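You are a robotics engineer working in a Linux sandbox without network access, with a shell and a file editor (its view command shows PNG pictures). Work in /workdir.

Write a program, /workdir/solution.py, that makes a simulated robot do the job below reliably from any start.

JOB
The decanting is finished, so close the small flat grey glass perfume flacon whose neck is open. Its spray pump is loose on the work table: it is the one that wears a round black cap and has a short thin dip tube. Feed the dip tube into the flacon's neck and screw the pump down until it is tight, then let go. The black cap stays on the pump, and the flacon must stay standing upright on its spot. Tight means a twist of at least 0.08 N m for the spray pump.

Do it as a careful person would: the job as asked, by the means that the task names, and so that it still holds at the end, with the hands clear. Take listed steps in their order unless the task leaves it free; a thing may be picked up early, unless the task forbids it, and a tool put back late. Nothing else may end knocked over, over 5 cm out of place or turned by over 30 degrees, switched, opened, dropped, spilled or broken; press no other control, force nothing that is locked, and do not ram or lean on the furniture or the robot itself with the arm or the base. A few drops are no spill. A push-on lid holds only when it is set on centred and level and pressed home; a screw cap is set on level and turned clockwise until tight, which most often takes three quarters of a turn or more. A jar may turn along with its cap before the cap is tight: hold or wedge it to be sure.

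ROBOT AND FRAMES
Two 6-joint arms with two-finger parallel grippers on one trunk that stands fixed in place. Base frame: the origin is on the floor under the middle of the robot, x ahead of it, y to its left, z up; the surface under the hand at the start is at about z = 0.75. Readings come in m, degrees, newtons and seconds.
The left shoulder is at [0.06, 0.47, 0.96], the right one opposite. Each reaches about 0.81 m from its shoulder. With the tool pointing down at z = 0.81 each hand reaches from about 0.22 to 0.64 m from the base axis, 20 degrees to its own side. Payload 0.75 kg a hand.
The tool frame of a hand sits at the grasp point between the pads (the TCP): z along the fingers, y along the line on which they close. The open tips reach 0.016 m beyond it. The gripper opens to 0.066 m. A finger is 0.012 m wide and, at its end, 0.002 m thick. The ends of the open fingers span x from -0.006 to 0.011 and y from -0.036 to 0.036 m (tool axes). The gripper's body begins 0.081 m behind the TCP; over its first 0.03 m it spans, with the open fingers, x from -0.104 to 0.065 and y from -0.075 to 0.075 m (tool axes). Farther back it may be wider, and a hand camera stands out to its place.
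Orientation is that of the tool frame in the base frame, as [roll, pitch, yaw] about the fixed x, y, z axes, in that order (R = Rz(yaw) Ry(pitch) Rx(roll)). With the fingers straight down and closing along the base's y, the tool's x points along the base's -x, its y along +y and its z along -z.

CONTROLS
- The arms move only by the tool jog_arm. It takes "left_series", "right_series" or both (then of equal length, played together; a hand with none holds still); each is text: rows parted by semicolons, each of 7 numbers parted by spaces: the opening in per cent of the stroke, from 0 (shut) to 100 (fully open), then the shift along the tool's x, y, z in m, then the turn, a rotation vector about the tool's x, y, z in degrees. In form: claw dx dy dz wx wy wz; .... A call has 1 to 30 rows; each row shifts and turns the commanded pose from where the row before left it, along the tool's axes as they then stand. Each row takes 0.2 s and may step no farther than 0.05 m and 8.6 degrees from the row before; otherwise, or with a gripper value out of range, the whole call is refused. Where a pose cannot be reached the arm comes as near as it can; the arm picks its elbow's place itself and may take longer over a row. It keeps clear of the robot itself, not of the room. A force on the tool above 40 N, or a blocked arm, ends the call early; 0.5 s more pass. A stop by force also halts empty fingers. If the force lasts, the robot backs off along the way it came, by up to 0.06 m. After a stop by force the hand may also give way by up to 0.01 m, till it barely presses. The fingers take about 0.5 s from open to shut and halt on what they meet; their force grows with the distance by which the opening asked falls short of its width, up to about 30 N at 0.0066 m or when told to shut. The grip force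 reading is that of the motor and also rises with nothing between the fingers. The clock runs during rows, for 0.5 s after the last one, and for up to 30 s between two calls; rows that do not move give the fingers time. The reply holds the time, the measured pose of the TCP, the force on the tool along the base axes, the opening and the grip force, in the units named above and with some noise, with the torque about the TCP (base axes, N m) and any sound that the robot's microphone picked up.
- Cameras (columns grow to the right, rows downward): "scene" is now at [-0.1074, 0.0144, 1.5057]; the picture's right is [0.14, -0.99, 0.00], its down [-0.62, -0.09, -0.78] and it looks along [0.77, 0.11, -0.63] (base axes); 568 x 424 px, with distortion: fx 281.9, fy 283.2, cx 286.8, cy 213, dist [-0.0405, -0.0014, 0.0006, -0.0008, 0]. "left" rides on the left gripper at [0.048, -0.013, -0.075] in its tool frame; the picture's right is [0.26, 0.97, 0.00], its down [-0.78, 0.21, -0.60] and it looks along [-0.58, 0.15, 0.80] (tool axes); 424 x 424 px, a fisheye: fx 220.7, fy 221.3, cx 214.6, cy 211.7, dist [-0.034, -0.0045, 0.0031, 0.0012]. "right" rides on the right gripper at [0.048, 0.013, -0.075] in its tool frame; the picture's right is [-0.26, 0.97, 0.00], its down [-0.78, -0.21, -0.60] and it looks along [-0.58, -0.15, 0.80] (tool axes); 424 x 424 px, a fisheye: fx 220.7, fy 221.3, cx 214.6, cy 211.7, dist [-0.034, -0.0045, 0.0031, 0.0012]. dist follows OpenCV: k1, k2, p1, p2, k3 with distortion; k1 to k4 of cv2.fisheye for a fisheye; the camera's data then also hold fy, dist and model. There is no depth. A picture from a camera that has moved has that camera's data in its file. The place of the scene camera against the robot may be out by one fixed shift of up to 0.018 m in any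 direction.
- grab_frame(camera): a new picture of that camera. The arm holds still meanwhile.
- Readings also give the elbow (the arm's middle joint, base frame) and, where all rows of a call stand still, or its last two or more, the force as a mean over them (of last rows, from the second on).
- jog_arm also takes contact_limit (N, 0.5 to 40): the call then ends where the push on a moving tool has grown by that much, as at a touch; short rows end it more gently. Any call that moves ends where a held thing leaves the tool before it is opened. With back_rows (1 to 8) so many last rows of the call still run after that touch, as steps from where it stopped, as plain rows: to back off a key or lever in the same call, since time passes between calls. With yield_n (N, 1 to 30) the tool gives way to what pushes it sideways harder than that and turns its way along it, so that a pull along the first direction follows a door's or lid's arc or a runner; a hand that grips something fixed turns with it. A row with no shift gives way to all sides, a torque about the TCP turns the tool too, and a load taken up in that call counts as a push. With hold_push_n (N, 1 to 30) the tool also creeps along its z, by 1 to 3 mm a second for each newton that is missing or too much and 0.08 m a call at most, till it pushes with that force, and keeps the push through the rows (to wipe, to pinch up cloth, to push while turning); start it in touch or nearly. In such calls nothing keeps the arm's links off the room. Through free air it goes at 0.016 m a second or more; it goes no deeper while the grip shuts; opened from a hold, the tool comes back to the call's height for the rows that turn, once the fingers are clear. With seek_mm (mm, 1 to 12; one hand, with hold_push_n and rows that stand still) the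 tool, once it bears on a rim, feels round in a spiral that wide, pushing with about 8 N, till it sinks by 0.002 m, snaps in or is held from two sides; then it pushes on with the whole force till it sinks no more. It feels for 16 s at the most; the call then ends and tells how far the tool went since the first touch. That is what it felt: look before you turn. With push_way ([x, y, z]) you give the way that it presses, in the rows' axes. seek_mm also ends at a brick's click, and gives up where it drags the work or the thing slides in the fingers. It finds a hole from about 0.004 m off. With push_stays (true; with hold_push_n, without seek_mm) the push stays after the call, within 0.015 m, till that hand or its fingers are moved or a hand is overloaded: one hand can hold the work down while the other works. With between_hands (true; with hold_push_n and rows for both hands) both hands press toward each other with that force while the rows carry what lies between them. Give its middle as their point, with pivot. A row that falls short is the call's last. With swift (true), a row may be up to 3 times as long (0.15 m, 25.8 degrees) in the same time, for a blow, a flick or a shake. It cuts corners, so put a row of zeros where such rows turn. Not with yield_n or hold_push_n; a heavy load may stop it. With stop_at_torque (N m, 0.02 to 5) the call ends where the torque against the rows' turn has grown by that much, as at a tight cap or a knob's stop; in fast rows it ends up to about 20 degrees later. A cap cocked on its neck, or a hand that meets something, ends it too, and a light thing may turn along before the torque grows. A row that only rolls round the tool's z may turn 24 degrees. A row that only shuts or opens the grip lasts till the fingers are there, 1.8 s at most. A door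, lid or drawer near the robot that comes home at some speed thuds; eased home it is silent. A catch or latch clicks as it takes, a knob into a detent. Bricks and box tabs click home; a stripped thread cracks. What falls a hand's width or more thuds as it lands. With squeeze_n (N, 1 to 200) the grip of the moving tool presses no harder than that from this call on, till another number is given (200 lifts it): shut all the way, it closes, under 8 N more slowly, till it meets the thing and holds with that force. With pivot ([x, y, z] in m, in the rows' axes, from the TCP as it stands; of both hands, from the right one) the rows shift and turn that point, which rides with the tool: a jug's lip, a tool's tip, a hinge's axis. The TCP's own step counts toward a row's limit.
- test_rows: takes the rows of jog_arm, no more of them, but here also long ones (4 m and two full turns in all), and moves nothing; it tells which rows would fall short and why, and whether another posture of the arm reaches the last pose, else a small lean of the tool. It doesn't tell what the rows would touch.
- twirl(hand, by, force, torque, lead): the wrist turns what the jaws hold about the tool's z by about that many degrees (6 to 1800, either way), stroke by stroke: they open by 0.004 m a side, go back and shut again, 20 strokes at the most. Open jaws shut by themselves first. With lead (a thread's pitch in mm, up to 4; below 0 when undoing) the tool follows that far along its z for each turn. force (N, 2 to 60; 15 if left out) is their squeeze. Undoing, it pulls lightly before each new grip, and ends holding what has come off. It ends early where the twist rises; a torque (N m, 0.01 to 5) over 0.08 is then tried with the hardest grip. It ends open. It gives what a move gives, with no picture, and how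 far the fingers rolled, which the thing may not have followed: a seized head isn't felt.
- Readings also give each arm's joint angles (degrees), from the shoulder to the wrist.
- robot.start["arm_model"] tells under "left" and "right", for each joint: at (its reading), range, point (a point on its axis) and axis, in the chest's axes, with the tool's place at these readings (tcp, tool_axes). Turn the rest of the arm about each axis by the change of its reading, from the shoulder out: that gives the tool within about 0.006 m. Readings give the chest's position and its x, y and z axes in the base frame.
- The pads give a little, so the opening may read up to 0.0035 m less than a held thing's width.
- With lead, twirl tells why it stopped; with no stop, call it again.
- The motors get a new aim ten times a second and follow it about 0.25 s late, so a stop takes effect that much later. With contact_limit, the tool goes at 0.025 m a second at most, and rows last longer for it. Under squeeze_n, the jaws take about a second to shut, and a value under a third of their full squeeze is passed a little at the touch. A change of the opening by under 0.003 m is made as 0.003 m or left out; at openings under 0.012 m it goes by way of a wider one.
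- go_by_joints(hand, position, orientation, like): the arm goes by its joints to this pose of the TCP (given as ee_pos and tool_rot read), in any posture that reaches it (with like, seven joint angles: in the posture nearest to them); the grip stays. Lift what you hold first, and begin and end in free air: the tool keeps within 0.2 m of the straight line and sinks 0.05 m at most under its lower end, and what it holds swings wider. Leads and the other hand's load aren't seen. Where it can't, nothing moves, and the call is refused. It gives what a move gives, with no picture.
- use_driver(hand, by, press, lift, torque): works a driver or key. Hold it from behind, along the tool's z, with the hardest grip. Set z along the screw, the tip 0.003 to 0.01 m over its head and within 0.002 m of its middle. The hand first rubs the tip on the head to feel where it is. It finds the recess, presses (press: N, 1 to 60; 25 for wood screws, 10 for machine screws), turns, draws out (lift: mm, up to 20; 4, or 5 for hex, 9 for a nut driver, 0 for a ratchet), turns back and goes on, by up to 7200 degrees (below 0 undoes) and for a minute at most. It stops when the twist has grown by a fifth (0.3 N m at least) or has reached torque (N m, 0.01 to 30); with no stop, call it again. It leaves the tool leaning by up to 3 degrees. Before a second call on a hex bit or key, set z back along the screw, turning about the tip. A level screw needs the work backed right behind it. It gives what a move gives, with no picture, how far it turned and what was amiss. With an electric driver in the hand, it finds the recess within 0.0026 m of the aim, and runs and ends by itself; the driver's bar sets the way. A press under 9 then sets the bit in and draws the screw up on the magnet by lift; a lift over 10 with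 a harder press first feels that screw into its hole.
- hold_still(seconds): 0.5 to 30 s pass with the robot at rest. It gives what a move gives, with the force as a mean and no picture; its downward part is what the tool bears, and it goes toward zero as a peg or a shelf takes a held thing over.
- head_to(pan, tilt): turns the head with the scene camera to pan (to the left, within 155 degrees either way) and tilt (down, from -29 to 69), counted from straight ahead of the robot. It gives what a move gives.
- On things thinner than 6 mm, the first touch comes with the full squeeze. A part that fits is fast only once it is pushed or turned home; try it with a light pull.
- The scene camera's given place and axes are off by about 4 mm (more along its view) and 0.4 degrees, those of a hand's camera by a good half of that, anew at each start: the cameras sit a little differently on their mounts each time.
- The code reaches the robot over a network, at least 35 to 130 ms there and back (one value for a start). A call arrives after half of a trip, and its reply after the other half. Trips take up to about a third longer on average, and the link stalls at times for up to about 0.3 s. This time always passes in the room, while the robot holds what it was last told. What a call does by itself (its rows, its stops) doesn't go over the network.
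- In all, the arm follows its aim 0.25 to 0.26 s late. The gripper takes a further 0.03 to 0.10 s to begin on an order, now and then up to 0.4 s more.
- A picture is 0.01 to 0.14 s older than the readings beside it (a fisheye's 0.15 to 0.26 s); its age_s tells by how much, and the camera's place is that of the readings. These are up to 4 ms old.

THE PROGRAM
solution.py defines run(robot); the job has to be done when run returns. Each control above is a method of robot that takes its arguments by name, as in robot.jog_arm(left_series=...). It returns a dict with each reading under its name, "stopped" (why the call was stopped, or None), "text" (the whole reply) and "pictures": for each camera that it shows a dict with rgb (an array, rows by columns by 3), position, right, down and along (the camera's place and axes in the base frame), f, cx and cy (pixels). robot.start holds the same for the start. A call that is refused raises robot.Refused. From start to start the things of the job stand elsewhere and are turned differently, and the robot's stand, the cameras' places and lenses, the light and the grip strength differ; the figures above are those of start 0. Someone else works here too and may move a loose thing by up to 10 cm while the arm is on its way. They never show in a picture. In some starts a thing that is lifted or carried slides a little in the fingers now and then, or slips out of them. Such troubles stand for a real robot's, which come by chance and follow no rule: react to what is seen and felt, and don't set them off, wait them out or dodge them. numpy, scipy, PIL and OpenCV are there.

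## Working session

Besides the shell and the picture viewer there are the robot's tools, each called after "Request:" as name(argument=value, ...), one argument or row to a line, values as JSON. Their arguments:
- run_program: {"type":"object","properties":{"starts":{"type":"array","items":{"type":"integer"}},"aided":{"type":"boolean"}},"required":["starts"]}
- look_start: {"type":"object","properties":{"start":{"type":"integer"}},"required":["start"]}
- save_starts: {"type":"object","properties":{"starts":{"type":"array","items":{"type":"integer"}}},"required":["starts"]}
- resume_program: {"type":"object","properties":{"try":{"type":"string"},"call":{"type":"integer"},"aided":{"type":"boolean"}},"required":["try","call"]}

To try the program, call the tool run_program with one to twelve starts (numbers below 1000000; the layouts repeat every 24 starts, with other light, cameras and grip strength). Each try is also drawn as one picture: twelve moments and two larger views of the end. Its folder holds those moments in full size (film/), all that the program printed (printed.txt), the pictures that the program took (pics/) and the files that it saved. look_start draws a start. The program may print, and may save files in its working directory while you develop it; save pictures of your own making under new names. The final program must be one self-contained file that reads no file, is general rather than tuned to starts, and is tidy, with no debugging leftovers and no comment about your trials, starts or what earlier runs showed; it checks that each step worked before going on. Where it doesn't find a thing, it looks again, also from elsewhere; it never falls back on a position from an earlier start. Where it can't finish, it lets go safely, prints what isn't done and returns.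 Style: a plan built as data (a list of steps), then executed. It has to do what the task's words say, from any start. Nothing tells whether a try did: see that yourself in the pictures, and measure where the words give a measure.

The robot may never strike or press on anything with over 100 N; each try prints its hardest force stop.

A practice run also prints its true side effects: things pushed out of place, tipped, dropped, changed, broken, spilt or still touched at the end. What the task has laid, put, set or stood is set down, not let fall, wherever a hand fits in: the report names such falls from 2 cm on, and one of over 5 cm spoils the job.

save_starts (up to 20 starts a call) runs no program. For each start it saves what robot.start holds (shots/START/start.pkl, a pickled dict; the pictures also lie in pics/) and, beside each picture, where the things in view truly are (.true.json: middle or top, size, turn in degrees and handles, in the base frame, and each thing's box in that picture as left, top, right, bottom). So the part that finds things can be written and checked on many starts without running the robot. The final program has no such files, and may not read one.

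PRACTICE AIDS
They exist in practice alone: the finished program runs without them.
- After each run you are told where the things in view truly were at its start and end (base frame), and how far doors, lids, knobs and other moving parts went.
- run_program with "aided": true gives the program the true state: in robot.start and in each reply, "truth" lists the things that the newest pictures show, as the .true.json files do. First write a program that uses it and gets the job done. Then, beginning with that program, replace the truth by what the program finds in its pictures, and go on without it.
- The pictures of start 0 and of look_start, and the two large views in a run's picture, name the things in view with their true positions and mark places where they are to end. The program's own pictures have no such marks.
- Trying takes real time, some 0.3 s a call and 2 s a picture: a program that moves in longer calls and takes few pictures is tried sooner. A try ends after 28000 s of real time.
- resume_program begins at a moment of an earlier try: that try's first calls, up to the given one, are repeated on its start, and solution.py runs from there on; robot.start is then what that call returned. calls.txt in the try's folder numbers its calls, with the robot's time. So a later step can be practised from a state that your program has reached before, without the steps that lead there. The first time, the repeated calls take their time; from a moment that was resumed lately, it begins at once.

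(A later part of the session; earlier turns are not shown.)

```bash
cd /workdir; cat src/d_planning.py; cat src/h_plan.py
```

```text
# ---------------------------------------------------------------- planning

DECK_EDGE, DECK_TOP = 0.22, 0.795       # the robot's own platform
CAP_TOP = TABLE + FLACON_HEIGHT + SEATED + CAP_HALF + 0.002
WOOD_TINTS = 0.28                       # bare wood strays this far from its usual tint
CLUTTER_TOP = 0.93                      # whatever is not bare wood may stand this high
MAT_BORDER, OVERHANG = 0.03, 0.02       # ahead it begins with a flat mat; at the sides rims may jut out
GLARE = 40                              # looking this way, the lamp's reflection hides the white tube
PAD = np.array([0.001, 0.0, 0.009])     # where the cap's middle lies between the fingers
FINGERTIP = np.array([0.0025, 0.0, 0.016])
PICK_OPENING, SNUG_OPENING = 0.036, 0.029
NUDGE = 0.005                           # where there is no other way, a finger may ease the flacon aside this far
HOVER = 0.075                           # this far over a grip the hand clears the flacon
FEED_SLANT = 35                         # the lean of the grip that can stand the pump upright

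# Balls that cover a finger (outward from the pad, along z, radius) and the rest of a hand (x, y, z, radius).
FINGER_BALLS = np.array([[0.002, 0.010, 0.006], [0.005, -0.002, 0.008], [0.007, -0.017, 0.011],
                         [0.011, -0.036, 0.016], [0.015, -0.060, 0.022]])
HAND_BALLS = np.array([[0, y, -0.097, 0.024] for y in (-0.055, -0.02, 0.02, 0.055)] + [
    [0.048, 0, -0.090, 0.022], [-0.05, 0, -0.115, 0.025], [-0.083, 0, -0.105, 0.028],
    [0, 0, -0.14, 0.04], [0, 0, -0.2, 0.045]])
TIP_CORNERS = np.array(list(product((-0.006, 0.011), (-0.02, 0.02), (0.016,))))
FINGERTIPS = 4                          # so many of the balls come first and may reach the table


def balls(arm, joints, opening, load=None):
    """Centres and radii of balls that cover an arm, the wider the less sure their place is."""
    place, axes, elbow, wrist = arm.linkage.posture(joints)
    half = max(opening / 2, CAP_RADIUS)
    hand = np.vstack([[[0.002, side * (half + y), z, r] for y, z, r in FINGER_BALLS for side in (1, -1)],
                      HAND_BALLS])
    if load:
        hand = np.vstack([hand, [*load.place, CAP_HALF], [*(load.place + TUBE_END * load.axes[:, 2]), 0.002]])
    centres = place[..., None, :] + hand[:, :3] @ np.swapaxes(axes, -1, -2)
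    forearm = wrist[..., None, :] + np.linspace(0.25, 1, 4)[:, None] * (elbow - wrist)[..., None, :]
    radii = hand[:, 3] + np.minimum(0.05 * length(hand[:, :3]), 0.008)
    return np.concatenate([centres, forearm], -2), np.r_[radii, [0.05] * 4]


def gap_between(first, second):
    """The least gap between two sets of balls."""
    distances = length(first[0][..., :, None, :] - second[0][..., None, :, :])
    return (distances - first[1][:, None] - second[1]).min((-1, -2))


def shortfall(value, wanted, scale):
    return (np.maximum(wanted - value, 0) / scale) ** 2


def upward(axes):
    """The way by which a tool rises by one metre and keeps what it leaves midway between its fingers."""
    way = UP - axes[..., 2:, 1] * axes[..., 1]
    return way / np.maximum(way[..., 2:], 0.5)


class Table:
    """What stands in the arms' way: the clutter round the bare wood, the robot's deck and the flacon."""

    def __init__(self, view):
        self.flacon = None
        self.chart(view)

    def chart(self, view):
        """Map the bare wood that reaches out from the robot, passing over small things and narrow inlets."""
        grid = table_map((0.4, 0.0), (0.45, 0.6), TABLE)
        tint = view.at("grey", 1.0, view.project(grid)) - view.wood_tint
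        wood = cv2.morphologyEx(np.uint8(np.abs(tint) < WOOD_TINTS), cv2.MORPH_OPEN, disc(0.008))
        square = np.ones_like(disc(0.045))
        bare = cv2.morphologyEx(wood, cv2.MORPH_CLOSE, square) | (grid[..., 0] < DECK_EDGE + 0.04)
        bare = cv2.morphologyEx(np.minimum.accumulate(bare), cv2.MORPH_OPEN, square)
        inside, outside = (cv2.distanceTransform(np.uint8(m), cv2.DIST_L2, 5) for m in (bare, 1 - bare))
        self.corner, self.free = grid[0, 0, :2], (inside - outside) * MAP_STEP

    def align(self, view):
        """Shift the chart by as much as the camera that drew it misplaces the flacon."""
        seen = search_flacon(view, self.flacon.place, 0.03)[0]
        error = (seen.place - self.flacon.place)[:2]
        if seen.score > LEAD and length(error) < 0.045:
            self.corner = self.corner - error

    def room(self, points):
        """The level distance to the nearest clutter."""
        cells = np.clip((points[..., :2] - self.corner) / MAP_STEP, 0, np.array(self.free.shape) - 1).astype(int)
        return self.free[cells[..., 0], cells[..., 1]]

    def from_flacon(self, points):
        half = np.array([FLACON_HALF_WIDTH, FLACON_HALF_DEPTH])
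        local = (points - self.flacon.place) @ about("z", azimuth(self.flacon.axes[:, 0]))
        aside = np.maximum(np.abs(local[..., :2]) - half, 0)
        return np.hypot(length(aside), np.maximum(points[..., 2] - TABLE - FLACON_HEIGHT + 0.006, 0))

    def gap_to_cap(self, cover):
        """The least gap between a set of balls and a pump that may stand on the flacon's neck."""
        spot = self.flacon.place[:2] if self.flacon else (-1, 0)
        return gap_between(cover, (np.array([[*spot, CAP_TOP - CAP_HALF]]), np.array([0.018])))

    def gap_to_flacon(self, cover):
        centres, radii = cover
        return (self.from_flacon(centres) - radii).min(-1) if self.flacon else 1.0

    def gap_to_clutter(self, cover):
        """The least gap between a set of balls and the table, the deck or what stands round the bare wood."""
        centres, radii = cover
        x, z = centres[..., 0], centres[..., 2]
        room = self.room(centres) + np.interp(np.abs(centres[..., 1]), (0.2, 0.25), (MAT_BORDER, -OVERHANG))
        gaps = [np.where(np.arange(len(radii)) < FINGERTIPS, 1.0, z - TABLE),
                np.hypot(np.maximum(x - DECK_EDGE, 0), np.maximum(z - DECK_TOP, 0)),
                np.hypot(np.maximum(room, 0), np.maximum(z - CLUTTER_TOP, 0))]
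        return (np.min(gaps, 0) - radii).min(-1)

    def gap(self, cover):
        return np.minimum(self.gap_to_clutter(cover), self.gap_to_flacon(cover))

    def cost(self, arm, places, axes, opening, rise=0.0, flacon=True):
        """How awkward tool poses are, together with the poses `rise` above them; infinite where they cannot be."""
        total = 0
        for height in {0.0, rise / 2, rise}:
            joints = arm.linkage.joints(places + height * upward(axes), axes)
            slack, cover = arm.linkage.slack(joints), balls(arm, joints, opening)
            fixed, loose = self.gap_to_clutter(cover), self.gap_to_flacon(cover) if flacon else 1.0
            gap, possible = np.minimum(fixed, loose), (slack > 0) & (np.minimum(fixed, loose + NUDGE) > -0.003)
            here = (shortfall(slack, 12, 8) + shortfall(joints[..., 4], 28, 12)
                    + shortfall(gap, 0.02, 0.008) + shortfall(gap, 0.007, 0.002))
            total = np.maximum(total, np.where(possible, here, np.inf))
        return total


def lowest_tip(axes):
    """How far the lowest fingertip lies over the tool's origin."""
    return (TIP_CORNERS @ axes[..., 2, :, None])[..., 0].min(-1)


def grip_pose(cap, tube, slant, spin, roll=0.0):
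    """Tool poses that take a lying pump by its cap, slanted toward the tube and rolled about it."""
    axes = about("z", tube) @ about("x", roll) @ leaning(0.0, slant, spin)
    places = cap - axes @ PAD
    lowest = lowest_tip(axes) - axes[..., 2, :] @ PAD + CAP_RADIUS
    return places + axes[..., 2] * (np.maximum(0.0015 - lowest, 0) / axes[..., 2, 2])[..., None], axes


def feed_pose(mouth, toward, height):
    """Tool poses that hold the pump upright with the cap's middle this far over the mouth."""
    axes = leaning(toward, 90.0 - FEED_SLANT)
    return mouth + height * UP - axes @ PAD, axes


def screw_place(cap, axes):
    """Where the tool grips the upright cap, high enough to keep the fingertips off the flacon."""
    return cap + 0.007 * UP - axes @ PAD


class Hole:
    """The odds of where a hole truly lies, as offsets from the place at which it was seen."""

    def __init__(self, clearance):
        self.clearance = clearance
        self.spots = offsets(0.003 + clearance, 0.4 * clearance) @ np.eye(3)[:2]
        self.odds = 1 / (1 + (length(self.spots) / 0.0018) ** 2) ** 2

    def fits(self, offset):
        return np.exp(-(length((self.spots - offset)[..., :2]) / self.clearance) ** 2)

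    def likeliest(self):
        return self.spots[np.argmax(self.fits(self.spots[:, None]) @ self.odds)]

    def missed(self, offset):
        self.odds *= 1 - 0.9 * self.fits(offset)


class Stroke:
    """A clockwise turn of a tool about the upright cap, corrected by how the hand's camera sees the cap along it."""

    def __init__(self, arm, first, span):
        self.arm, self.first, self.span = arm, first, span
        self.caps, self.leans = {}, {}  # what was seen at each share of the stroke
        self.drift = np.zeros(3)        # how far the flacon has been dragged from its spot
        self.pull = np.zeros(3)

    def axes(self, share):
        return self.arm.tilt @ about("z", -self.span * np.asarray(share)) @ self.first

    def learn(self, share, eye, cap):
        """Take in one of three sightings of the cap; only its lean across the line of sight is trusted."""
        across = unit(np.cross(UP, cap.place - eye))
        self.drift = self.drift + (cap.place - self.caps.get(share, cap.place)) * LEVEL / 3
        self.caps[share], self.leans[share] = cap.place, (across[:2], across @ cap.axes[:, 2])
        sides, leans = map(np.array, zip(*self.leans.values()))
        lean = np.linalg.solve(sides.T @ sides + 0.05 * np.eye(2), sides.T @ leans)
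        self.arm.tilt = turn(np.degrees(np.cross(UP, np.r_[lean, 1.0])))

    def shift(self, way):
        self.caps = {share: place + way for share, place in self.caps.items()}
        self.drift = self.drift + way * LEVEL

    def renew(self, cap):
        """Begin at the cap's new place, and from now on pull against the way that it was dragged."""
        dragged = cap - self.caps[0.0]
        self.shift(dragged)
        self.pull = np.clip(self.pull - 0.9 * dragged, -0.007, 0.007) * LEVEL

    def pose(self, share):
        curve = np.polyfit(list(self.caps), list(self.caps.values()), 2)
        axes = self.axes(share)
        return screw_place(np.power.outer(share, [2, 1, 0]) @ curve, axes), axes

    def path(self, share, angle, step):
        """The joints along so many degrees of the stroke, from the share of it at which the tool stands."""
        shares = share + np.linspace(0, angle / self.span, 1 + max(round(abs(angle) / step), 1))
        places, axes = self.pose(shares)
        joints = self.arm.linkage.joints(places + np.outer(shares, self.pull * (angle > 0)), axes)
        return joints[1:] - joints[0] + self.arm.joints


def viewpoints(arm, target):
    """Tool poses that have the target in the part of the hand's picture beyond the fingers, and the lines of sight."""
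    toward, lean, spin, distance = choices(range(0, 360, 15), range(0, 81, 10), (0, 180), (0.13, 0.16, 0.2, 0.25))
    axes = leaning(toward, lean, spin)
    sight = unit([0.033, 0, 0.016] - arm.camera) * distance[:, None]
    return target - apply(axes, arm.camera + sight), axes, apply(axes, sight)


def elevation(sight):
    return np.degrees(np.arcsin(-unit(sight)[..., 2]))


def dazzle(sight):
    """How much a line of sight runs into the glare on the table."""
    return shortfall(np.hypot(wrap(azimuth(sight) - GLARE), 0.7 * (elevation(sight) - 25)), 45, 10)


def cheapest(costs, what):
    if not np.isfinite(np.min(costs)):
        raise Setback(f"there is no room or reach to {what}")
    return np.unravel_index(np.argmin(costs), np.shape(costs))


def route(table, arm, other, goal):
    """Joint corners of the shortest way to a goal that stays high and clear of the table's things and the other arm."""
    def exits(joints):
        place, axes, _, _ = arm.linkage.posture(joints)
        options = [joints - [0, lift, 0, 0, 0, 0] for lift in (0, 5, 12, 22, 35)]
        options += list(arm.linkage.joints(place + np.outer([0.06, 0.12], 0.5 * UP - axes[:, 2]), axes))
        return [q for q in options if q is options[0] or (arm.linkage.slack(q) > -9 and np.abs(q - joints).max() < 50)]

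    start, others = arm.joints, balls(other, other.joints, other.opening, other.load)
    ways = []
    for out, back in product(exits(start), exits(goal)):
        corners = np.array([start, out, back, goal])
        path = np.vstack([np.linspace(a, b, n) for a, b, n in zip(corners, corners[1:], (5, 30, 5))])
        cover = balls(arm, path, arm.opening, arm.load)
        lowest = (cover[0][..., 2] - cover[1]).min(-1) - CAP_TOP
        gaps = np.array([table.gap(cover), gap_between(cover, others), lowest, table.gap_to_cap(cover)])
        wanted = np.minimum(np.minimum(gaps[:, :1], gaps[:, -1:]) - 0.002, 0.025)
        lack = np.maximum(wanted - gaps, 0).max()
        unease = shortfall(gaps[3, 5:-5], 0.07, 0.004).mean() + shortfall(lowest[5:-5], 0.02, 0.006).mean()
        ways.append((1e4 * lack + unease + np.abs(np.diff(corners, axis=0)).max(1).sum(), lack, corners[1:]))
    _, lack, corners = min(ways, key=lambda way: way[0])
    if lack > 0.015:
        raise Setback(f"the {arm.side} arm has no clear way")
    return corners


# ---------------------------------------------------------------- the plan

Step = namedtuple("Step", "aim action when")

ON_TABLE, IN_HAND = {LOST, AWKWARD, HANDY}, {CARRIED, HELD}
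UNFINISHED = {ON_NECK, THREADED, SLIPPING, HOME, ASKEW}
ON_FLACON = UNFINISHED | {TIGHT}

PLAN = [
    Step("raise the hands", Job.back_off, {SUNK} | ON_TABLE | IN_HAND | ON_FLACON),
    Step("look at the neck", Job.inspect_neck, {LOST} | ON_FLACON),
    Step("find the flacon", Job.find_flacon, {LOST} | IN_HAND),
    Step("find the pump", Job.find_pump, {LOST}),
    Step("take the pump to move it", Job.take_to_move, {AWKWARD}),
    Step("lay the pump within reach", Job.lay_down, {CARRIED}),
    Step("take the pump to feed it", Job.take_to_feed, {HANDY}),
    Step("hold the pump over the neck", Job.come_over_neck, {HELD}),
    Step("aim the tube at the mouth", Job.aim_tube, {HELD}),
    Step("feed the tube into the neck", Job.feed_tube, {HELD}),
    Step("sink the pump onto the neck", Job.sink_housing, {HELD}),
    Step("leave the pump on the neck", Job.leave_pump, {SUNK}),
    Step("bring the fingers round the cap", Job.approach_cap, UNFINISHED),
    Step("press the cap home on the pump", Job.press_cap_home, {SLIPPING}),
    Step("start the pump on its thread", Job.start_thread, {ON_NECK}),
    Step("screw the pump down", Job.run_down, {THREADED}),
    Step("check that the pump is home", Job.prove_home, {THREADED}),
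    Step("tighten the pump", Job.tighten, {HOME}),
    Step("turn the flacon to face as it did", Job.face_as_before, {ASKEW}),
    Step("let go", Job.back_off, {TIGHT}),
    Step("look at the closed flacon", Job.check_closed, {TIGHT}),
]
RETREAT = [
    PLAN[0],
    Step("put the pump down", Job.lay_down, IN_HAND),
    Step("take the hands away", Job.park_both, ON_TABLE | ON_FLACON),
]
ROUNDS = 14


def execute(job, steps):
    """Do those of the steps that the state of the job calls for, up to the first setback."""
    try:
        for step in steps:
            if job.state in step.when:
                print(step.aim)
                step.action(job)
    except Setback as setback:
        print("setback:", setback)


def run(robot):
    job = Job(robot)
    for _ in range(ROUNDS):
        execute(job, PLAN)
        if job.state == DONE:
            print("done: the pump is tight on the flacon")
            return
    for step in RETREAT:
        execute(job, [step])
    print(f"not done: the pump is {job.state}")
```

```bash
cd /workdir; cat src/a_geometry.py; cat src/c_arm.py
```

```text
"""Close the small perfume flacon: feed its spray pump into the neck and screw it tight."""
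from collections import namedtuple
from functools import partial
from itertools import product

import cv2
import numpy as np
from scipy.linalg import block_diag
from scipy.spatial.transform import Rotation

UP = np.array([0.0, 0.0, 1.0])
LEVEL = np.array([1.0, 1.0, 0.0])
TABLE = 0.75

# The pump, measured along its axis from the middle of its black cap.
CAP_RADIUS, CAP_HALF, HOUSING_END, TUBE_END = 0.011, 0.014, 0.022, 0.047
# The flacon, measured from the middle of its mouth.
FLACON_HEIGHT, FLACON_HALF_WIDTH, FLACON_HALF_DEPTH = 0.052, 0.027, 0.0115
SEATED = 0.008          # height of the cap's middle over the mouth when the pump sits on the thread


class Setback(Exception):
    """A step did not work out."""


# ---------------------------------------------------------------- geometry

def unit(v):
    v = np.asarray(v, float)
    return v / np.linalg.norm(v, axis=-1, keepdims=True)


def length(v):
    return np.linalg.norm(v, axis=-1)


def turn(vector):
    """Rotation matrix of a rotation vector in degrees."""
    return Rotation.from_rotvec(vector, degrees=True).as_matrix()


def turn_vector(matrix):
    return Rotation.from_matrix(matrix).as_rotvec(degrees=True)


def about(axis, degrees):
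    """Rotation matrices about one of the base axes."""
    angle = np.radians(np.asarray(degrees, float))
    k = "xyz".index(axis)
    i, j = (k + 1) % 3, (k + 2) % 3
    matrix = np.zeros(angle.shape + (3, 3))
    matrix[..., k, k] = 1
    matrix[..., i, i] = matrix[..., j, j] = np.cos(angle)
    matrix[..., j, i], matrix[..., i, j] = np.sin(angle), -np.sin(angle)
    return matrix


def apply(matrix, vector):
    return (matrix @ np.asarray(vector, float)[..., None])[..., 0]


def heading(degrees):
    return about("z", degrees)[..., 0]


def azimuth(v):
    return np.degrees(np.arctan2(v[..., 1], v[..., 0]))


def wrap(degrees, period=360):
    return (degrees + period / 2) % period - period / 2


def frame(z, y):
    z = unit(z)
    y = unit(y - z * (y @ z))
    return np.column_stack([np.cross(y, z), y, z])


def righting(direction):
    """The least rotation that points a downward direction straight down."""
    return turn(np.degrees(np.cross(direction, -UP)))


def leaning(toward, lean, spin=0.0):
    """Tool axes with the fingers `lean` degrees off the vertical, pointing to the azimuth `toward`.

    With no spin the hand camera is on the lower side."""
    return about("z", toward) @ about("y", 180.0 - np.asarray(lean)) @ about("z", spin)


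def ring(radius, z, count=24):
    return heading(np.arange(count) * 360 / count) * radius + z * UP


def slab(a, b, chamfer, z):
    return np.array([[i * x, j * y, z] for i in (1, -1) for j in (1, -1)
                     for x, y in ((a, b - chamfer), (a - chamfer, b))])


def choices(*ranges):
    """Every combination of the given values, as one array for each range."""
    return np.array(list(product(*ranges)), float).T


# ---------------------------------------------------------------- arms

FULL_OPENING = 0.066
REACH = 0.578                                           # farther out, joint friction reads as a large force
PLAY = np.array([0.16, 0.63, 0.4, 0.2, 0.2, 0.2])       # degrees by which friction holds each joint back
MOST_BIAS = np.array([0.3, 0.4, 0.7, 0.8, 0.8, 0.8])    # and by which its sag may differ from the usual
STIFFNESS = np.array([5.0, 5.4, 7.0, 1.0, 1.0, 1.0])    # N m per degree
SHOULDER = np.eye(6)[1]

Posture = namedtuple("Posture", "place axes elbow wrist")


class Linkage:
    """Kinematics of one arm, for many poses at once, with the wrist always bent the same way."""

    def __init__(self, start, side):
        model = start["arm_model"][side]
        shoulder, elbow, wrist = np.array(model["point"])[[1, 3, 5]]
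        self.sign = -1 if side == "left" else 1
        self.shoulder = np.array(start["chest position"]) + shoulder
        self.upper, self.fore = length(elbow - shoulder), length(wrist - elbow)
        self.hand = length(np.array(model["tcp"]) - wrist)
        ahead = (elbow - shoulder) @ heading(self.sign * model["at"][0])
        self.crank = np.degrees(np.arctan2(ahead, (elbow - shoulder)[2])) - model["at"][1]
        self.limits = np.delete(np.array(model["range"]), 2, 0) + [4, -4]
        self.limits[2, 0] = self.bend(REACH) + self.crank
        self.limits[4, 0] = 12

    def bend(self, distance):
        cosine = (distance ** 2 - self.upper ** 2 - self.fore ** 2) / (2 * self.upper * self.fore)
        return np.degrees(np.arccos(np.clip(cosine, -1, 1)))

    def posture(self, joints):
        q = np.moveaxis(np.asarray(joints), -1, 0)
        base = about("z", self.sign * q[0])
        elbow = self.shoulder + (base @ about("y", q[1] + self.crank))[..., 2] * self.upper
        fore = base @ about("y", q[1] + q[2])
        wrist = elbow + fore[..., 2] * self.fore
        axes = fore @ about("z", self.sign * q[3]) @ about("y", q[4]) @ about("z", self.sign * q[5])
        return Posture(wrist + axes[..., 2] * self.hand, axes, elbow, wrist)

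    def joints(self, place, axes):
        wrist = place - axes[..., 2] * self.hand - self.shoulder
        bend = self.bend(length(wrist))
        lifted = np.arctan2(self.fore * np.sin(np.radians(bend)), self.upper + self.fore * np.cos(np.radians(bend)))
        pitch = np.degrees(np.arctan2(length(wrist[..., :2]), wrist[..., 2]) - lifted)
        m = np.swapaxes(about("z", azimuth(wrist)) @ about("y", pitch + bend), -1, -2) @ axes
        return np.stack([self.sign * azimuth(wrist), pitch - self.crank, bend + self.crank,
                         self.sign * azimuth(m[..., 2]), np.degrees(np.arccos(np.clip(m[..., 2, 2], -1, 1))),
                         self.sign * np.degrees(np.arctan2(m[..., 2, 1], -m[..., 2, 0]))], -1)

    def slack(self, joints):
        """Degrees to the nearest limit; below zero where the posture is not to be used."""
        return np.minimum(joints - self.limits[:, 0], self.limits[:, 1] - joints).min(-1)

    def jacobian(self, joints):
        """Shift (m) and turn (degrees) of the tool for each degree of each joint."""
        now, moved = self.posture(joints), self.posture(joints + 0.01 * np.eye(6))
        return np.hstack([moved.place - now.place, turn_vector(moved.axes @ now.axes.T)]).T / 0.01

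    def band(self, joints):
        """The middle and the half width of the commands that leave these joints standing.

        The shoulder sags and sticks the more, the farther out it carries the wrist."""
        out = length((self.posture(joints).wrist - self.shoulder)[:2])
        return joints + SHOULDER * (0.72 - 2.8 * out), PLAY + SHOULDER * 1.1 * out

    def bearing(self, joints, force):
        """By how much the commands must lead for the tool to bear down with this force."""
        return -np.degrees(self.jacobian(joints)[2]) * force / STIFFNESS


class Link:
    """The robot and its latest readings."""

    def __init__(self, robot):
        self.robot, self.readings = robot, robot.start
        self.popped = False         # a push-on cap was heard to pop off and has not snapped home since

    def call(self, control, **arguments):
        try:
            reply = getattr(self.robot, control)(**arguments)
        except self.robot.Refused as refusal:
            raise Setback(f"{control} was refused: {refusal}") from refusal
        self.readings = {**self.readings, **reply}
        pop, snap = (str(reply.get("heard")).rfind(sound) for sound in ("pop", "snap"))
        self.popped = self.popped if pop == snap else pop > snap
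        return reply

    def picture(self, camera):
        return self.call("grab_frame", camera=camera)["pictures"][camera]


class Arm:
    """One arm, steered by its joints so that their play and sag can be allowed for."""

    def __init__(self, link, side):
        self.link, self.side = link, side
        self.linkage = Linkage(link.robot.start, side)
        self.camera = np.array([0.048, 0.013 * self.linkage.sign, -0.075])
        self.opening = min(float(self.read("gripper_width")), FULL_OPENING)
        self.load = None            # the held pump, in the tool's frame
        self.aim = self.joints      # the joints as commanded
        self.bias = np.zeros(6)     # how far the friction's band has been found to be off
        self.mounting = mounting_error(View(link.robot.start["pictures"][side], self.hand))
        self.tilt = np.eye(3)       # how the true vertical leans in this arm's readings, over the flacon

    def read(self, name):
        return np.array(self.link.readings[f"{self.side}_{name}"], float)

    @property
    def place(self):
        return self.read("ee_pos")

    @property
    def axes(self):
        return Rotation.from_euler("xyz", self.read("tool_rot"), degrees=True).as_matrix()

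    @property
    def hand(self):
        return self.place, self.axes, float(self.read("gripper_width"))

    @property
    def joints(self):
        """The joint readings, refined by the finer reading of the tool's place."""
        joints = np.delete(self.read("joint angles"), 2)
        miss = self.place - self.linkage.posture(joints).place
        system = np.vstack([self.linkage.jacobian(joints)[:3] * 1000, np.eye(6)])
        return joints + np.linalg.lstsq(system, np.r_[miss * 1000, np.zeros(6)], rcond=None)[0]

    @property
    def strain(self):
        """Where each command lies within the friction's band: at -1 or 1 the joint is about to move."""
        middle, play = self.linkage.band(self.joints)
        return (self.aim - middle - self.bias) / play

    def in_base(self, sight):
        return Sight(self.place + self.axes @ sight.place, self.axes @ sight.axes, sight.score)

    def in_tool(self, sight):
        return Sight((sight.place - self.place) @ self.axes, self.axes.T @ sight.axes, sight.score)

    def view(self):
        picture = self.link.picture(self.side)
        return View(picture, self.hand, self.axes @ self.mounting)

    def rows(self, aims, pace):
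        """Rows that lead the command through these joint values, at a share of the greatest pace."""
        joints = [self.aim]
        for aim in aims:
            fine = self.linkage.posture(np.linspace(joints[-1], aim, 9))
            shift = length(np.diff(fine.place, axis=0)).max() * 8
            twist = length(turn_vector(fine.axes[1:] @ fine.axes[:-1].transpose(0, 2, 1))).max() * 8
            count = max(shift / 0.045, twist / 8.2, np.abs(aim - joints[-1]).max() / 10) / pace
            joints.extend(np.linspace(joints[-1], aim, max(1, int(np.ceil(count))) + 1)[1:])
        places, axes, _, _ = self.linkage.posture(np.array(joints))
        return [[*((places[i + 1] - places[i]) @ axes[i]), *turn_vector(axes[i].T @ axes[i + 1])]
                for i in range(len(joints) - 1)]

    def command(self, aims, pace=1.0, rest=1, **options):
        """Send the command through these joint values; returns why it was stopped, or None."""
        claw = 100 * self.opening / FULL_OPENING
        rows = [" ".join(f"{v:.6f}" for v in (claw, *row)) for row in self.rows(aims, pace) + [[0] * 6] * rest]
        stopped = None
        while rows and not stopped:
            series = {f"{self.side}_series": ";".join(rows[:30])}
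            stopped, rows = self.link.call("jog_arm", **series, **options)["stopped"], rows[30:]
        if len(aims):
            self.aim = np.array(aims[-1])
        if stopped or np.abs(self.aim - self.joints).max() > 12:
            self.aim = self.joints
        return stopped

    def lead(self, joints, strain, force=0.0):
        """The command that strains these joints so against their friction and bears down with a force."""
        middle, play = self.linkage.band(joints)
        return middle + self.bias + strain * play + self.linkage.bearing(joints, force)

    def follow(self, path, pace=1.0):
        """Draw the joints along a path, taking up their play wherever they reverse."""
        last, strain, aims = self.joints, self.strain, []
        for joints in path:
            way, far = np.sign(joints - last), np.abs(joints - last)
            needed = np.where(far > 1, way, np.where(far > 0.03, way * np.maximum(way * strain, 0.85), strain))
            if np.abs(needed - strain).max() > 1 and far.max() > 0.6:
                aims.append(self.lead(last, needed))
            aims.append(self.lead(joints, needed))
            last, strain = joints, needed
        stopped = self.command(aims, pace)
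        if stopped:
            raise Setback(f"the {self.side} arm was stopped: {stopped}")
        if length(self.linkage.posture(last).place - self.place) > 0.012:
            raise Setback(f"something holds the {self.side} arm back")
        self.bias = np.clip(self.bias + 0.35 * (far > 1) * np.clip(last - self.joints, -1, 1), -MOST_BIAS, MOST_BIAS)

    def bear_along(self, path, force, pace=1.0):
        """Follow a path while bearing down with about this force."""
        path = np.array([self.joints, *path])
        speed = np.gradient(path, axis=0) if len(path) > 1 else np.zeros((1, 6))
        loaded, moving = np.sign(self.linkage.bearing(path[0], force)), np.clip(np.abs(speed) / 0.15 - 0.5, 0, 1)
        strains = moving * np.sign(speed) + (1 - moving) * loaded
        stopped = self.command([self.lead(*pair, force) for pair in zip(path, strains)], pace, swift=pace > 1)
        if stopped:
            raise Setback(f"the {self.side} arm was stopped: {stopped}")

    def relax(self):
        """Take the push off the tool without moving it."""
        self.command([self.lead(self.joints, np.clip(self.strain, -0.6, 0.6) * (1 - SHOULDER))])

    def line(self, place, axes):
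        """The joints along a straight line from where the tool is."""
        twist = turn_vector(axes @ self.axes.T)
        count = int(np.ceil(max(1, length(place - self.place) / 0.025, length(twist) / 8)))
        share = np.arange(1, count + 1)[:, None] / count
        return self.linkage.joints(self.place + share * (place - self.place), turn(share * twist) @ self.axes)

    def reaches(self, path):
        jumps = np.abs(np.diff([self.joints, *path], axis=0)).max()
        return self.linkage.slack(path).min() >= min(-9, self.linkage.slack(self.joints) - 1) and jumps < 60

    def rise(self, height):
        """Bring the tool up to this height: straight where the arm can, else by the shoulder alone."""
        for level in np.arange(height, self.place[2], -0.03)[::-1]:
            path = self.line(np.r_[self.place[:2], level], self.axes)
            lift = (level - self.place[2]) / self.linkage.jacobian(self.joints)[2, 1]
            self.follow(path if self.reaches(path) else [self.joints + lift * SHOULDER], 0.6)

    def move(self, place, axes=None, within=None, pace=0.6):
        """Move in a straight line, and then trim the pose until it is right to `within` metres."""
        axes = self.axes if axes is None else axes
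        path = self.line(place, axes)
        if not self.reaches(path):
            raise Setback(f"the {self.side} arm cannot reach there")
        self.follow(path, pace)
        for _ in range(4 if within else 0):
            if length(place - self.place) < within and length(turn_vector(axes @ self.axes.T)) < 1.2:
                break
            self.trim(place, axes)

    def trim(self, place, axes):
        """A small step toward a pose that avoids reversing the stickiest joints."""
        joints, strain = self.joints, self.strain
        weights = np.repeat([1 / 0.0003, 1 / 0.5], 3)
        system = np.vstack([self.linkage.jacobian(joints) * weights[:, None], 0.7 * np.eye(6)])
        wanted = np.r_[np.r_[place - self.place, turn_vector(axes @ self.axes.T)] * weights, np.zeros(6)]
        options = []
        for used in ([0, 1, 2, 3, 4, 5], [0, 2, 3, 4, 5], [0, 3, 4, 5]):
            change = np.zeros(6)
            change[used] = np.linalg.lstsq(system[:, used], wanted, rcond=None)[0]
            reversing = (change * strain < -0.02) @ [0, 4, 1, 0, 0, 0]
            options.append((((system @ change - wanted) ** 2).sum() + reversing, change))
        self.follow([joints + min(options, key=lambda option: option[0])[1]])

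    def lower(self, most, step=0.002, pose=None, way=UP):
        """Go down in short steps, along a line through a pose; returns whether something came to bear the tool."""
        start, stalls = self.place, 0
        through, axes = pose or (start, self.axes)
        for _ in range(int(most / step) + 12):
            height = self.place[2]
            if stalls == 2 or start[2] - height > most - step / 2:
                break
            (self.trim if self.strain[1] > 0.7 else self.move)(through + (height - step - through[2]) * way, axes)
            stalls = stalls + 1 if height - self.place[2] < 0.4 * step and self.strain[1] > 1.25 else 0
        return start[2] - self.place[2] < most - step / 2

    def open(self, opening):
        if abs(opening - self.opening) > 0.001:
            self.opening, self.load = opening, None
            self.command([], rest=2)

    def shut(self, force):
        self.opening = 0.0
        if self.command([], squeeze_n=force):
            self.command([], squeeze_n=force)

    def holds_cap(self):
        """The pads give a little on the cap; the flacon's body would keep them a millimetre wider than this."""
        return self.opening == 0 and 0.017 < self.read("gripper_width") < 0.0215
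```

```bash
cd /workdir; sed -n 290,360p src/e_job.py; cat dev/aid.py; cat t_rep2.py; cat t_m.py
```

```text
        before = arm.in_base(arm.load)
        pump = track(score, view, before, 0.0005)
        if shown == TUBE_END:
            pivoted = seek(score, view, before, 0.009, np.outer(range(-60, 61, 6), arm.axes[:, 1]))
            pump = pivoted if pivoted.score > pump.score + 0.15 else pump
        if pump.score > TUBE_SEEN:
            arm.load = arm.in_tool(pump)
        return arm.in_base(arm.load)._replace(score=pump.score)

    def lay_down(self):
        """Set the held pump down where it will lie well for the feeding grip."""
        arm, (spots, tubes, costs) = self.arm, self.staging_spots()
        tube = arm.in_tool(self.see_load(arm.view())).axes[:, 2]
        grip = np.clip(np.degrees(np.arcsin(tube[2])), -50, 45), 180 * (tube[0] > 0)
        best = cheapest(costs + self.grip_cost(arm, spots, tubes, *grip), "lay the pump down")
        spot, axes = spots[best], grip_pose(spots[best], tubes[best], *grip)[1]
        self.park(self.other(arm))
        self.travel(arm, spot - axes @ arm.load.place + HOVER * UP, axes)
        self.see_load(arm.view())
        arm.move(spot - axes @ arm.load.place + 0.012 * UP, axes)
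        if not arm.lower(0.035, 0.0025):
            raise Setback("the table does not take the pump")
        arm.relax()
        self.pump, self.state = arm.in_base(arm.load), LOST
        arm.open(2 * CAP_RADIUS + 0.006)
        arm.open(PICK_OPENING)
        arm.move(arm.place + HOVER * UP)
        self.sight_pump(arm.view())
        self.judge_lie()

    def judge_lie(self):
        self.state = HANDY if min(plan.cost for plan in self.plan_feed_grip()) < 8 else AWKWARD

    def take_to_move(self):
        self.pick_up(self.plan_carry, CARRIED)

    def take_to_feed(self):
        self.feeds_in_grip = 0
        self.pick_up(self.plan_feed_grip, HELD)

    # ---- feeding the tube into the neck

    def plan_feed(self):
        """The azimuth to which the feeder's fingers point, and a pose from which the other hand looks across them."""
        arm, watcher, mouth = self.arm, self.other(self.arm), self.mouth
        places, axes, sights = viewpoints(watcher, mouth)
        views = (self.table.cost(watcher, places, axes, FULL_OPENING)
                 + sum(self.backdrop_cost(mouth + up * UP, sights + up * UP) for up in (0.01, 0.02, 0.03, 0.04))
                 + (length(sights) / 0.12) ** 2 + ((elevation(sights) - 38) / 9) ** 2)
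        few = np.argsort(views)[:200]
        cover = balls(watcher, watcher.linkage.joints(places[few], axes[few]), FULL_OPENING)
        lines = mouth - sights[few, None] * np.linspace(0.3, 1, 8)[:, None], np.full(8, 0.012)
        costs = self.feed_costs(arm, AROUND)[:, None] + views[few]
        for row, toward in zip(costs, AROUND):
            row += ((1 - np.abs(np.sin(np.radians(azimuth(sights[few]) - toward)))) / 0.15) ** 2
            own = [balls(arm, arm.linkage.joints(*feed_pose(mouth - back * heading(toward), toward, height)), 0)
                   for back, height in ((0, SEATED), (0, 0.05), (0, 0.08), (STAND_OFF, 0.07))]
            gap = np.min([gap_between(cover, each) for each in own], 0)
            row += np.where(gap > 0.015, shortfall(gap, 0.04, 0.01), np.inf)
            row += shortfall(gap_between(lines, own[1]), 0.005, 0.005)
            row += sum(shortfall(abs(wrap(toward - tried)), 30, 10) for tried in self.feeds)
        i, k = cheapest(costs, "feed the tube and watch it")
        self.feeds.append(AROUND[i])
        return AROUND[i], places[few[k]], axes[few[k]]

    def come_over_neck(self):
        """Hold the pump upright over the flacon, with the other hand's camera looking on."""
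        arm, watcher = self.arm, self.other(self.arm)
        self.feeds_in_grip += 1
        toward, *watching = self.plan_feed()
        axes = feed_pose(self.mouth, toward, 0)[1]


# ======== development wrapper
import pickle, traceback, sys
np.set_printoptions(precision=4, suppress=True, linewidth=170)
LOG = []; STATE = {'n': 0, 'truth': {}, 'time': 0}
NAMES = {'small perfume flacon': 'F', 'round flacon cap': 'C', 'spray pump': 'P'}
def _mm(v): return np.round(np.asarray(v) * 1000, 1)
_call = Link.call
def call(self, control, **a):
    r = _call(self, control, **a); STATE['n'] += 1; STATE['time'] = self.readings.get('time')
    T = {}
    for t in r.get('truth') or []:
        if t['name'] in NAMES:
            k = NAMES[t['name']]
            if k == 'P':
                c = [x for x in r['truth'] if x['name'] == 'round flacon cap']
                if not c or length(np.array(c[0]['centre']) - t['centre']) > 0.035: continue
            T[k] = (np.array(t['centre']), t['yaw'], t['tilt'])
    if control == 'grab_frame':
        STATE['truth'] = T
        for p in r['pictures'].values(): p['n'] = STATE['n']; p['cam'] = a['camera']; p['truth'] = T; p['boxes'] = {NAMES[t['name']]: t.get('box') for t in r.get('truth') or [] if NAMES.get(t['name']) in T and length(np.array(t['centre']) - T[NAMES[t['name']]][0]) < 1e-6}
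        print('  [%d t=%.0f] %s' % (STATE['n'], STATE['time'], a['camera']), ' '.join('%s%s y%.0f t%.0f' % (k, _mm(v[0]).astype(int), v[1], v[2]) for k, v in sorted(T.items())))
    elif r.get('stopped') or r.get('sound'): print('  [%d] stop' % STATE['n'], r.get('stopped'), r.get('sound'))
    odd = [l for l in r.get('text', '').split('\n') if l and not l.startswith(('left', 'right', 'time:', 'chest', 'head', 'truth'))]
    if odd and control != 'grab_frame': print('  [%d] TEXT' % STATE['n'], ' | '.join(odd)[:300])
    return r
Link.call = call
def _kind(score): return 'flacon' if score in (body_score, open_score) else 'closed' if score is closed_score else 'pump'
_refine = refine
def refine(score, view, guess, *a, **k):
    s = _refine(score, view, guess, *a, **k); kind = _kind(score); T = view.picture.get('truth', {})
    t = T.get('F' if kind != 'pump' else 'C'); e = _mm(s.place - t[0] - (0.026 * UP if kind != 'pump' else 0)) if t else None
    if not STATE.get('seek'): print('      %s %.2f moved %s err %s ax %s' % (kind, s.score, _mm(s.place - guess.place), e, s.axes[:, 2].round(2)), 'yaw %.0f' % wrap(azimuth(s.axes[:, 0]) - t[1], 180) if t and kind != 'pump' else '')
    if not STATE.get('seek'): LOG.append(dict(op='refine', kind=kind, n=view.picture.get('n'), guess=tuple(guess), args=a, kw=getattr(score, 'keywords', {}), out=tuple(s), step=STATE.get('step')))
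    return s
_seek = seek
def seek(score, view, guess, *a, **k):
    STATE['seek'] = True; s = _seek(score, view, guess, *a, **k); STATE['seek'] = False; kind = _kind(score); T = view.picture.get('truth', {})
    t = T.get('F' if kind != 'pump' else 'C'); e = _mm(s.place - t[0] - (0.026 * UP if kind != 'pump' else 0)) if t else None
    print('      seek %s %.2f moved %s err %s ax %s' % (kind, s.score, _mm(s.place - guess.place), e, s.axes[:, 2].round(2)))
    LOG.append(dict(op='seek', kind=kind, n=view.picture.get('n'), guess=tuple(guess), args=a, out=tuple(s), step=STATE.get('step')))
    return s
PICS = {}
def _logged(f, kind):
    def g(view, centre, half):
        r = f(view, centre, half); s = r[0]
        print('      search %s %.2f/%.2f %s az %.0f' % (kind, s.score, r[1].score if len(r) > 1 else 0, _mm(s.place), azimuth(s.axes[:, 0 if kind == 'flacon' else 2])))
        LOG.append(dict(op='search', kind=kind, n=view.picture.get('n'), args=(centre, half), out=tuple(s), step=STATE.get('step')))
        return r
    return g
search_pump, search_flacon = _logged(search_pump, 'pump'), _logged(search_flacon, 'flacon')
_view = View.__init__
def _init(self, picture, hand=None, correction=0.0):
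    _view(self, picture, hand, correction); picture = dict(picture, hand=hand, position=self.eye); PICS[picture.get('n', -len(PICS))] = picture
_mount = mounting_error
def mounting_error(view):
    e = _mount(view); print('  mounting', _mm(e)); return e
_seek_open = seek_open
def seek_open(view, guess):
    STATE['seek'] = True; s = _seek_open(view, guess); STATE['seek'] = False; t = view.picture.get('truth', {}).get('F')
    print('      seek open %.2f moved %s err %s ax %s' % (s.score, _mm(s.place - guess.place), _mm(s.place - t[0] - 0.026 * UP) if t else None, s.axes[:, 2].round(2)))
    LOG.append(dict(op='seek', kind='flacon', n=view.picture.get('n'), guess=tuple(guess), args=(), out=tuple(s), step=STATE.get('step'))); return s
View.__init__ = _init
def _trace(cls, name, show):
    f = getattr(cls, name)
    def g(self, *a, **k):
        r = f(self, *a, **k); print('   ', name, show(self, r, *a)); return r
    setattr(cls, name, g)
_best = lambda s, r: [(round(float(p[0]), 1), p[1].side, [int(x) for x in p[2]]) for a in s.arms for p in [min((p for p in r if p[1] is a), key=lambda p: p[0])]]
_trace(Job, 'plan_carry', _best)
_trace(Job, 'plan_feed_grip', _best)
_trace(Job, 'plan_feed', lambda s, r: (r[0], r[1].round(3), r[2][:, 2].round(2), r[2][:, 0].round(2)))
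_trace(Arm, 'shut', lambda s, r, f: (s.side, float(s.read('gripper_width')), float(s.read('grip_force')), s.place, s.read('ft_force')))
_sight_mouth = Job.sight_mouth
def sight_mouth(self, shown):
    n0 = len(LOG); r = _sight_mouth(self, shown)
    T = STATE['truth']; out = '    sight_mouth way %s tube %s' % (_mm(r[0]), r[1].round(3)); true = None
    if len(T) == 3:
        true = T['F'][0] + 0.026 * UP - T['C'][0], unit(T['P'][0] - T['C'][0])
        out += ' TRUE %s %s t%s ERR %s' % (_mm(true[0]), true[1].round(2), T['C'][2], _mm(r[0] - true[0]))
    LOG.append(dict(op='mouth', n=STATE['n'], first=n0, shown=shown, out=r, true=true)); print(out)
    return (true[0], r[1]) if CHEAT and true else r
Job.sight_mouth = sight_mouth
_trace(Job, 'plan_stroke', lambda s, r: (r.arm.side, r.span, r.first[:, 2].round(2), r.first[:, 0].round(2)))
_trace(Stroke, 'learn', lambda s, r, *a: 'lean %.1f tilt %s drift %s' % (np.degrees(s.leans[a[0]][1]), turn_vector(s.arm.tilt).round(1), _mm(s.drift)))
_trace(Job, 'twist', lambda s, r, *a: 'followed %.0f spun %.0f turned %.0f %s' % (r, s.spun, s.turned, a))
_trace(Job, 'seat_collar', lambda s, r, h: 'over by %.1f' % (1e3 * (s.arm.place[2] - h)))
_trace(Job, 'capped', lambda s, r, v, *a: '%s cap %.2f body %.2f' % (r, mark(capped_score, v, *s.table.flacon[:2]), mark(body_score, v, *s.table.flacon[:2])))
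_trace(Arm, 'move', lambda s, r, p, *a: '%s to %s miss %s F %s call %d' % (s.side, _mm(p), _mm(s.place - p), s.read('ft_force').round(0), STATE['n']) if not STATE.get('lower') else '\b')
_lower = Arm.lower
def lower(self, *a, **k):
    STATE['lower'] = True; out = sys.stdout; sys.stdout = open('/dev/null', 'w'); z = self.place[2]
    try: r = _lower(self, *a, **k)
    finally: STATE['lower'] = False; sys.stdout = out
    print('    lower', r, 'by %.1f' % ((z - self.place[2]) * 1e3), _mm(self.place), self.read('ft_force').round(0), 'call', STATE['n']); return r
Arm.lower = lower
def _pushy(name):
    f = getattr(Arm, name)
    def g(self, *a, **k):
        F = self.read('ft_force').round(0); z = _mm(self.place); r = f(self, *a, **k); print('   ', name, z, F, '->', _mm(self.place), self.read('ft_force').round(0), 'strain', self.strain.round(1), 'call', STATE['n'])
        if name == 'bear_along':
            T = [self.read('ft_torque')]
            for _ in range(EXTRA): self.command([], rest=1); T.append(self.read('ft_torque'))
            LOG.append(dict(op='bear', n=STATE['n'], T=np.array(T), F=self.read('ft_force'), axes=self.axes, place=self.place, joints=self.joints, strain=self.strain, rows=len(a[0]), grip=float(self.read('grip_force')), side=self.side))
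        if PEEK and name == 'bear_along': self.link.call('grab_frame', camera=self.side)
        return r
    setattr(Arm, name, g)
_pushy('relax'); _pushy('bear_along')
_command = Arm.command
def command(self, aims, *a, **k):
    before = (self.aim.copy(), self.joints, self.place, self.strain); r = _command(self, aims, *a, **k)
    LOG.append(dict(op='cmd', n=STATE['n'], side=self.side, before=before, aim=self.aim.copy(), joints=self.joints, place=self.place, strain=self.strain, bias=self.bias.copy(), F=self.read('ft_force'), text=self.link.readings.get('text', '')[:200]))
    return r
Arm.command = command
def _marked(step):
    def action(job):
        if STATE['n'] > 900: raise SystemExit('too many calls')
        STATE['step'] = step.aim; print('== call', STATE['n'], 't', STATE['time']); return step.action(job)
    return step._replace(action=action)
PLAN[:] = [_marked(s) for s in PLAN]
_run = run
def run(robot):
    out = sys.stdout; sys.stdout = open('debug.txt', 'w')
    try:
        if robot.start['time'] > 1: resume(robot)
        _run(robot)
    except BaseException: traceback.print_exc(file=sys.stdout)
    finally:
        pickle.dump((LOG, PICS), open('log.pkl', 'wb')); sys.stdout.close(); sys.stdout = out
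        print(''.join(open('debug.txt').readlines()[-1:])[:200])

def resume(robot):
    aims = {}; print(robot.start.keys())
    if 'arm_model' not in robot.start: robot.start['arm_model'] = pickle.load(open('/workdir/shots/0/start.pkl', 'rb'))['arm_model']
    for side in ('left', 'right'):
        place = np.array(robot.start[side + '_ee_pos']) + 0.02 * UP; rot = robot.start[side + '_tool_rot']
        r = robot.go_by_joints(hand=side, position=list(place), orientation=list(rot), like=list(robot.start[side + '_joint angles'])); robot.start.update(r)
        aims[side] = Linkage(robot.start, side).joints(place, Rotation.from_euler('xyz', rot, degrees=True).as_matrix())
    robot.start['pictures'] = {c: robot.grab_frame(camera=c)['pictures'][c] for c in ('scene', 'left', 'right')}
    _init = Job.__init__
    def init(self, robot):
        _init(self, robot); self.state = ON_NECK
        for arm in self.arms: arm.aim = aims[arm.side]; print(arm.side, 'strain', arm.strain)
        F = [t for t in robot.grab_frame(camera='left')['truth'] + robot.grab_frame(camera='right')['truth'] if t['name'] == 'small perfume flacon'][0]
        self.table.flacon = Sight(np.array(F['centre']) + 0.026 * UP + [0.004, -0.004, 0], about('z', F['yaw']), 1)
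        self.feeds = [0]
    Job.__init__ = init
EXTRA = 0; CHEAT = False; PEEK = False
from t_rep import *
import os
for d in sorted(glob.glob('runs/0[4-7]*')):
    s=int(d.split('start')[1])
    if s%24 not in (3,): continue
    fs=sorted(f.split('/')[-1][:-4] for f in glob.glob(d+'/pics/*.png')); fs=[f for f in fs if not f.startswith('000')]
    if not os.path.exists(d+'/pics/000_left.json') or len(fs)<2 or 'scene' not in fs[0] or 'scene' in fs[1]: continue
    job=make(d,fs[0]); m=mounting_error(hview(d,'000_'+fs[1][4:]))
    v0=View(pic(d,fs[0])); v=hview(d,fs[1],m); below=np.r_[v.eye[:2],TABLE]; half=1.2*(v.eye[2]-TABLE)
    F=job.table.flacon=search_flacon(v,below,half)[0]; job.table.align(v0); P=job.pump=search_pump(v,below,half)[0]
    print(d,'flacon',F.place[:2]*1e3,'%.0f'%azimuth(F.axes[:,0]),'pump',P.place[:2]*1e3,'%.0f'%job.lying()[1],'edge %.0f'%(1e3*(0.5+job.table.room(np.array([0.5,0.06])))))
    for dx in (0,-0.003,-0.006):
      job.pump=P._replace(place=P.place+[dx,0,0]); plans=job.plan_carry(); out=[]
      for arm in job.arms:
        c,_,g=min((p for p in plans if p.arm is arm),key=lambda p:p.cost)
        places,axes=grip_pose(*job.lying(),*g); G=[];S_=[];GF=[]
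        for hh in (0,HOVER/2,HOVER):
            q=arm.linkage.joints(places+hh*upward(axes),axes); cov=balls(arm,q,SNUG_OPENING); S_.append(arm.linkage.slack(q)); G.append(job.table.gap_to_clutter(cov)); GF.append((job.table.from_flacon(cov[0])-cov[1]).min(-1))
        out.append('%s %5.1f %s slack %.0f clutter %.1f flacon %.1f'%(arm.side,c,np.array(g),min(S_),min(G)*1e3,min(GF)*1e3))
      print('    ',dx,' | '.join(out))
"montage: t_m.py 071_start208:435,108 ... [crop]"
import sys,glob,cv2,numpy as np
ims=[]
for a in sys.argv[1:]:
    d,ns=a.split(':')
    for n in ns.split(','):
        fs=sorted(glob.glob(f'runs/{d}/pics/*.png'))
        f=[x for x in fs if x.split('/')[-1].startswith('%03d'%int(n))][0] if n!='e' else fs[-1]
        im=cv2.imread(f); im=im[:424,:424] if im.shape[1]==424 else im[:,72:496]
        im=im.copy(); cv2.putText(im,d[4:]+' '+f.split('/')[-1][:-4],(3,14),0,0.5,(0,255,255),1); ims.append(im)
W=min(4,len(ims))
while len(ims)%W: ims.append(np.zeros_like(ims[0]))
cv2.imwrite('m.png',np.vstack([np.hstack(ims[i:i+W]) for i in range(0,len(ims),W)]))
```

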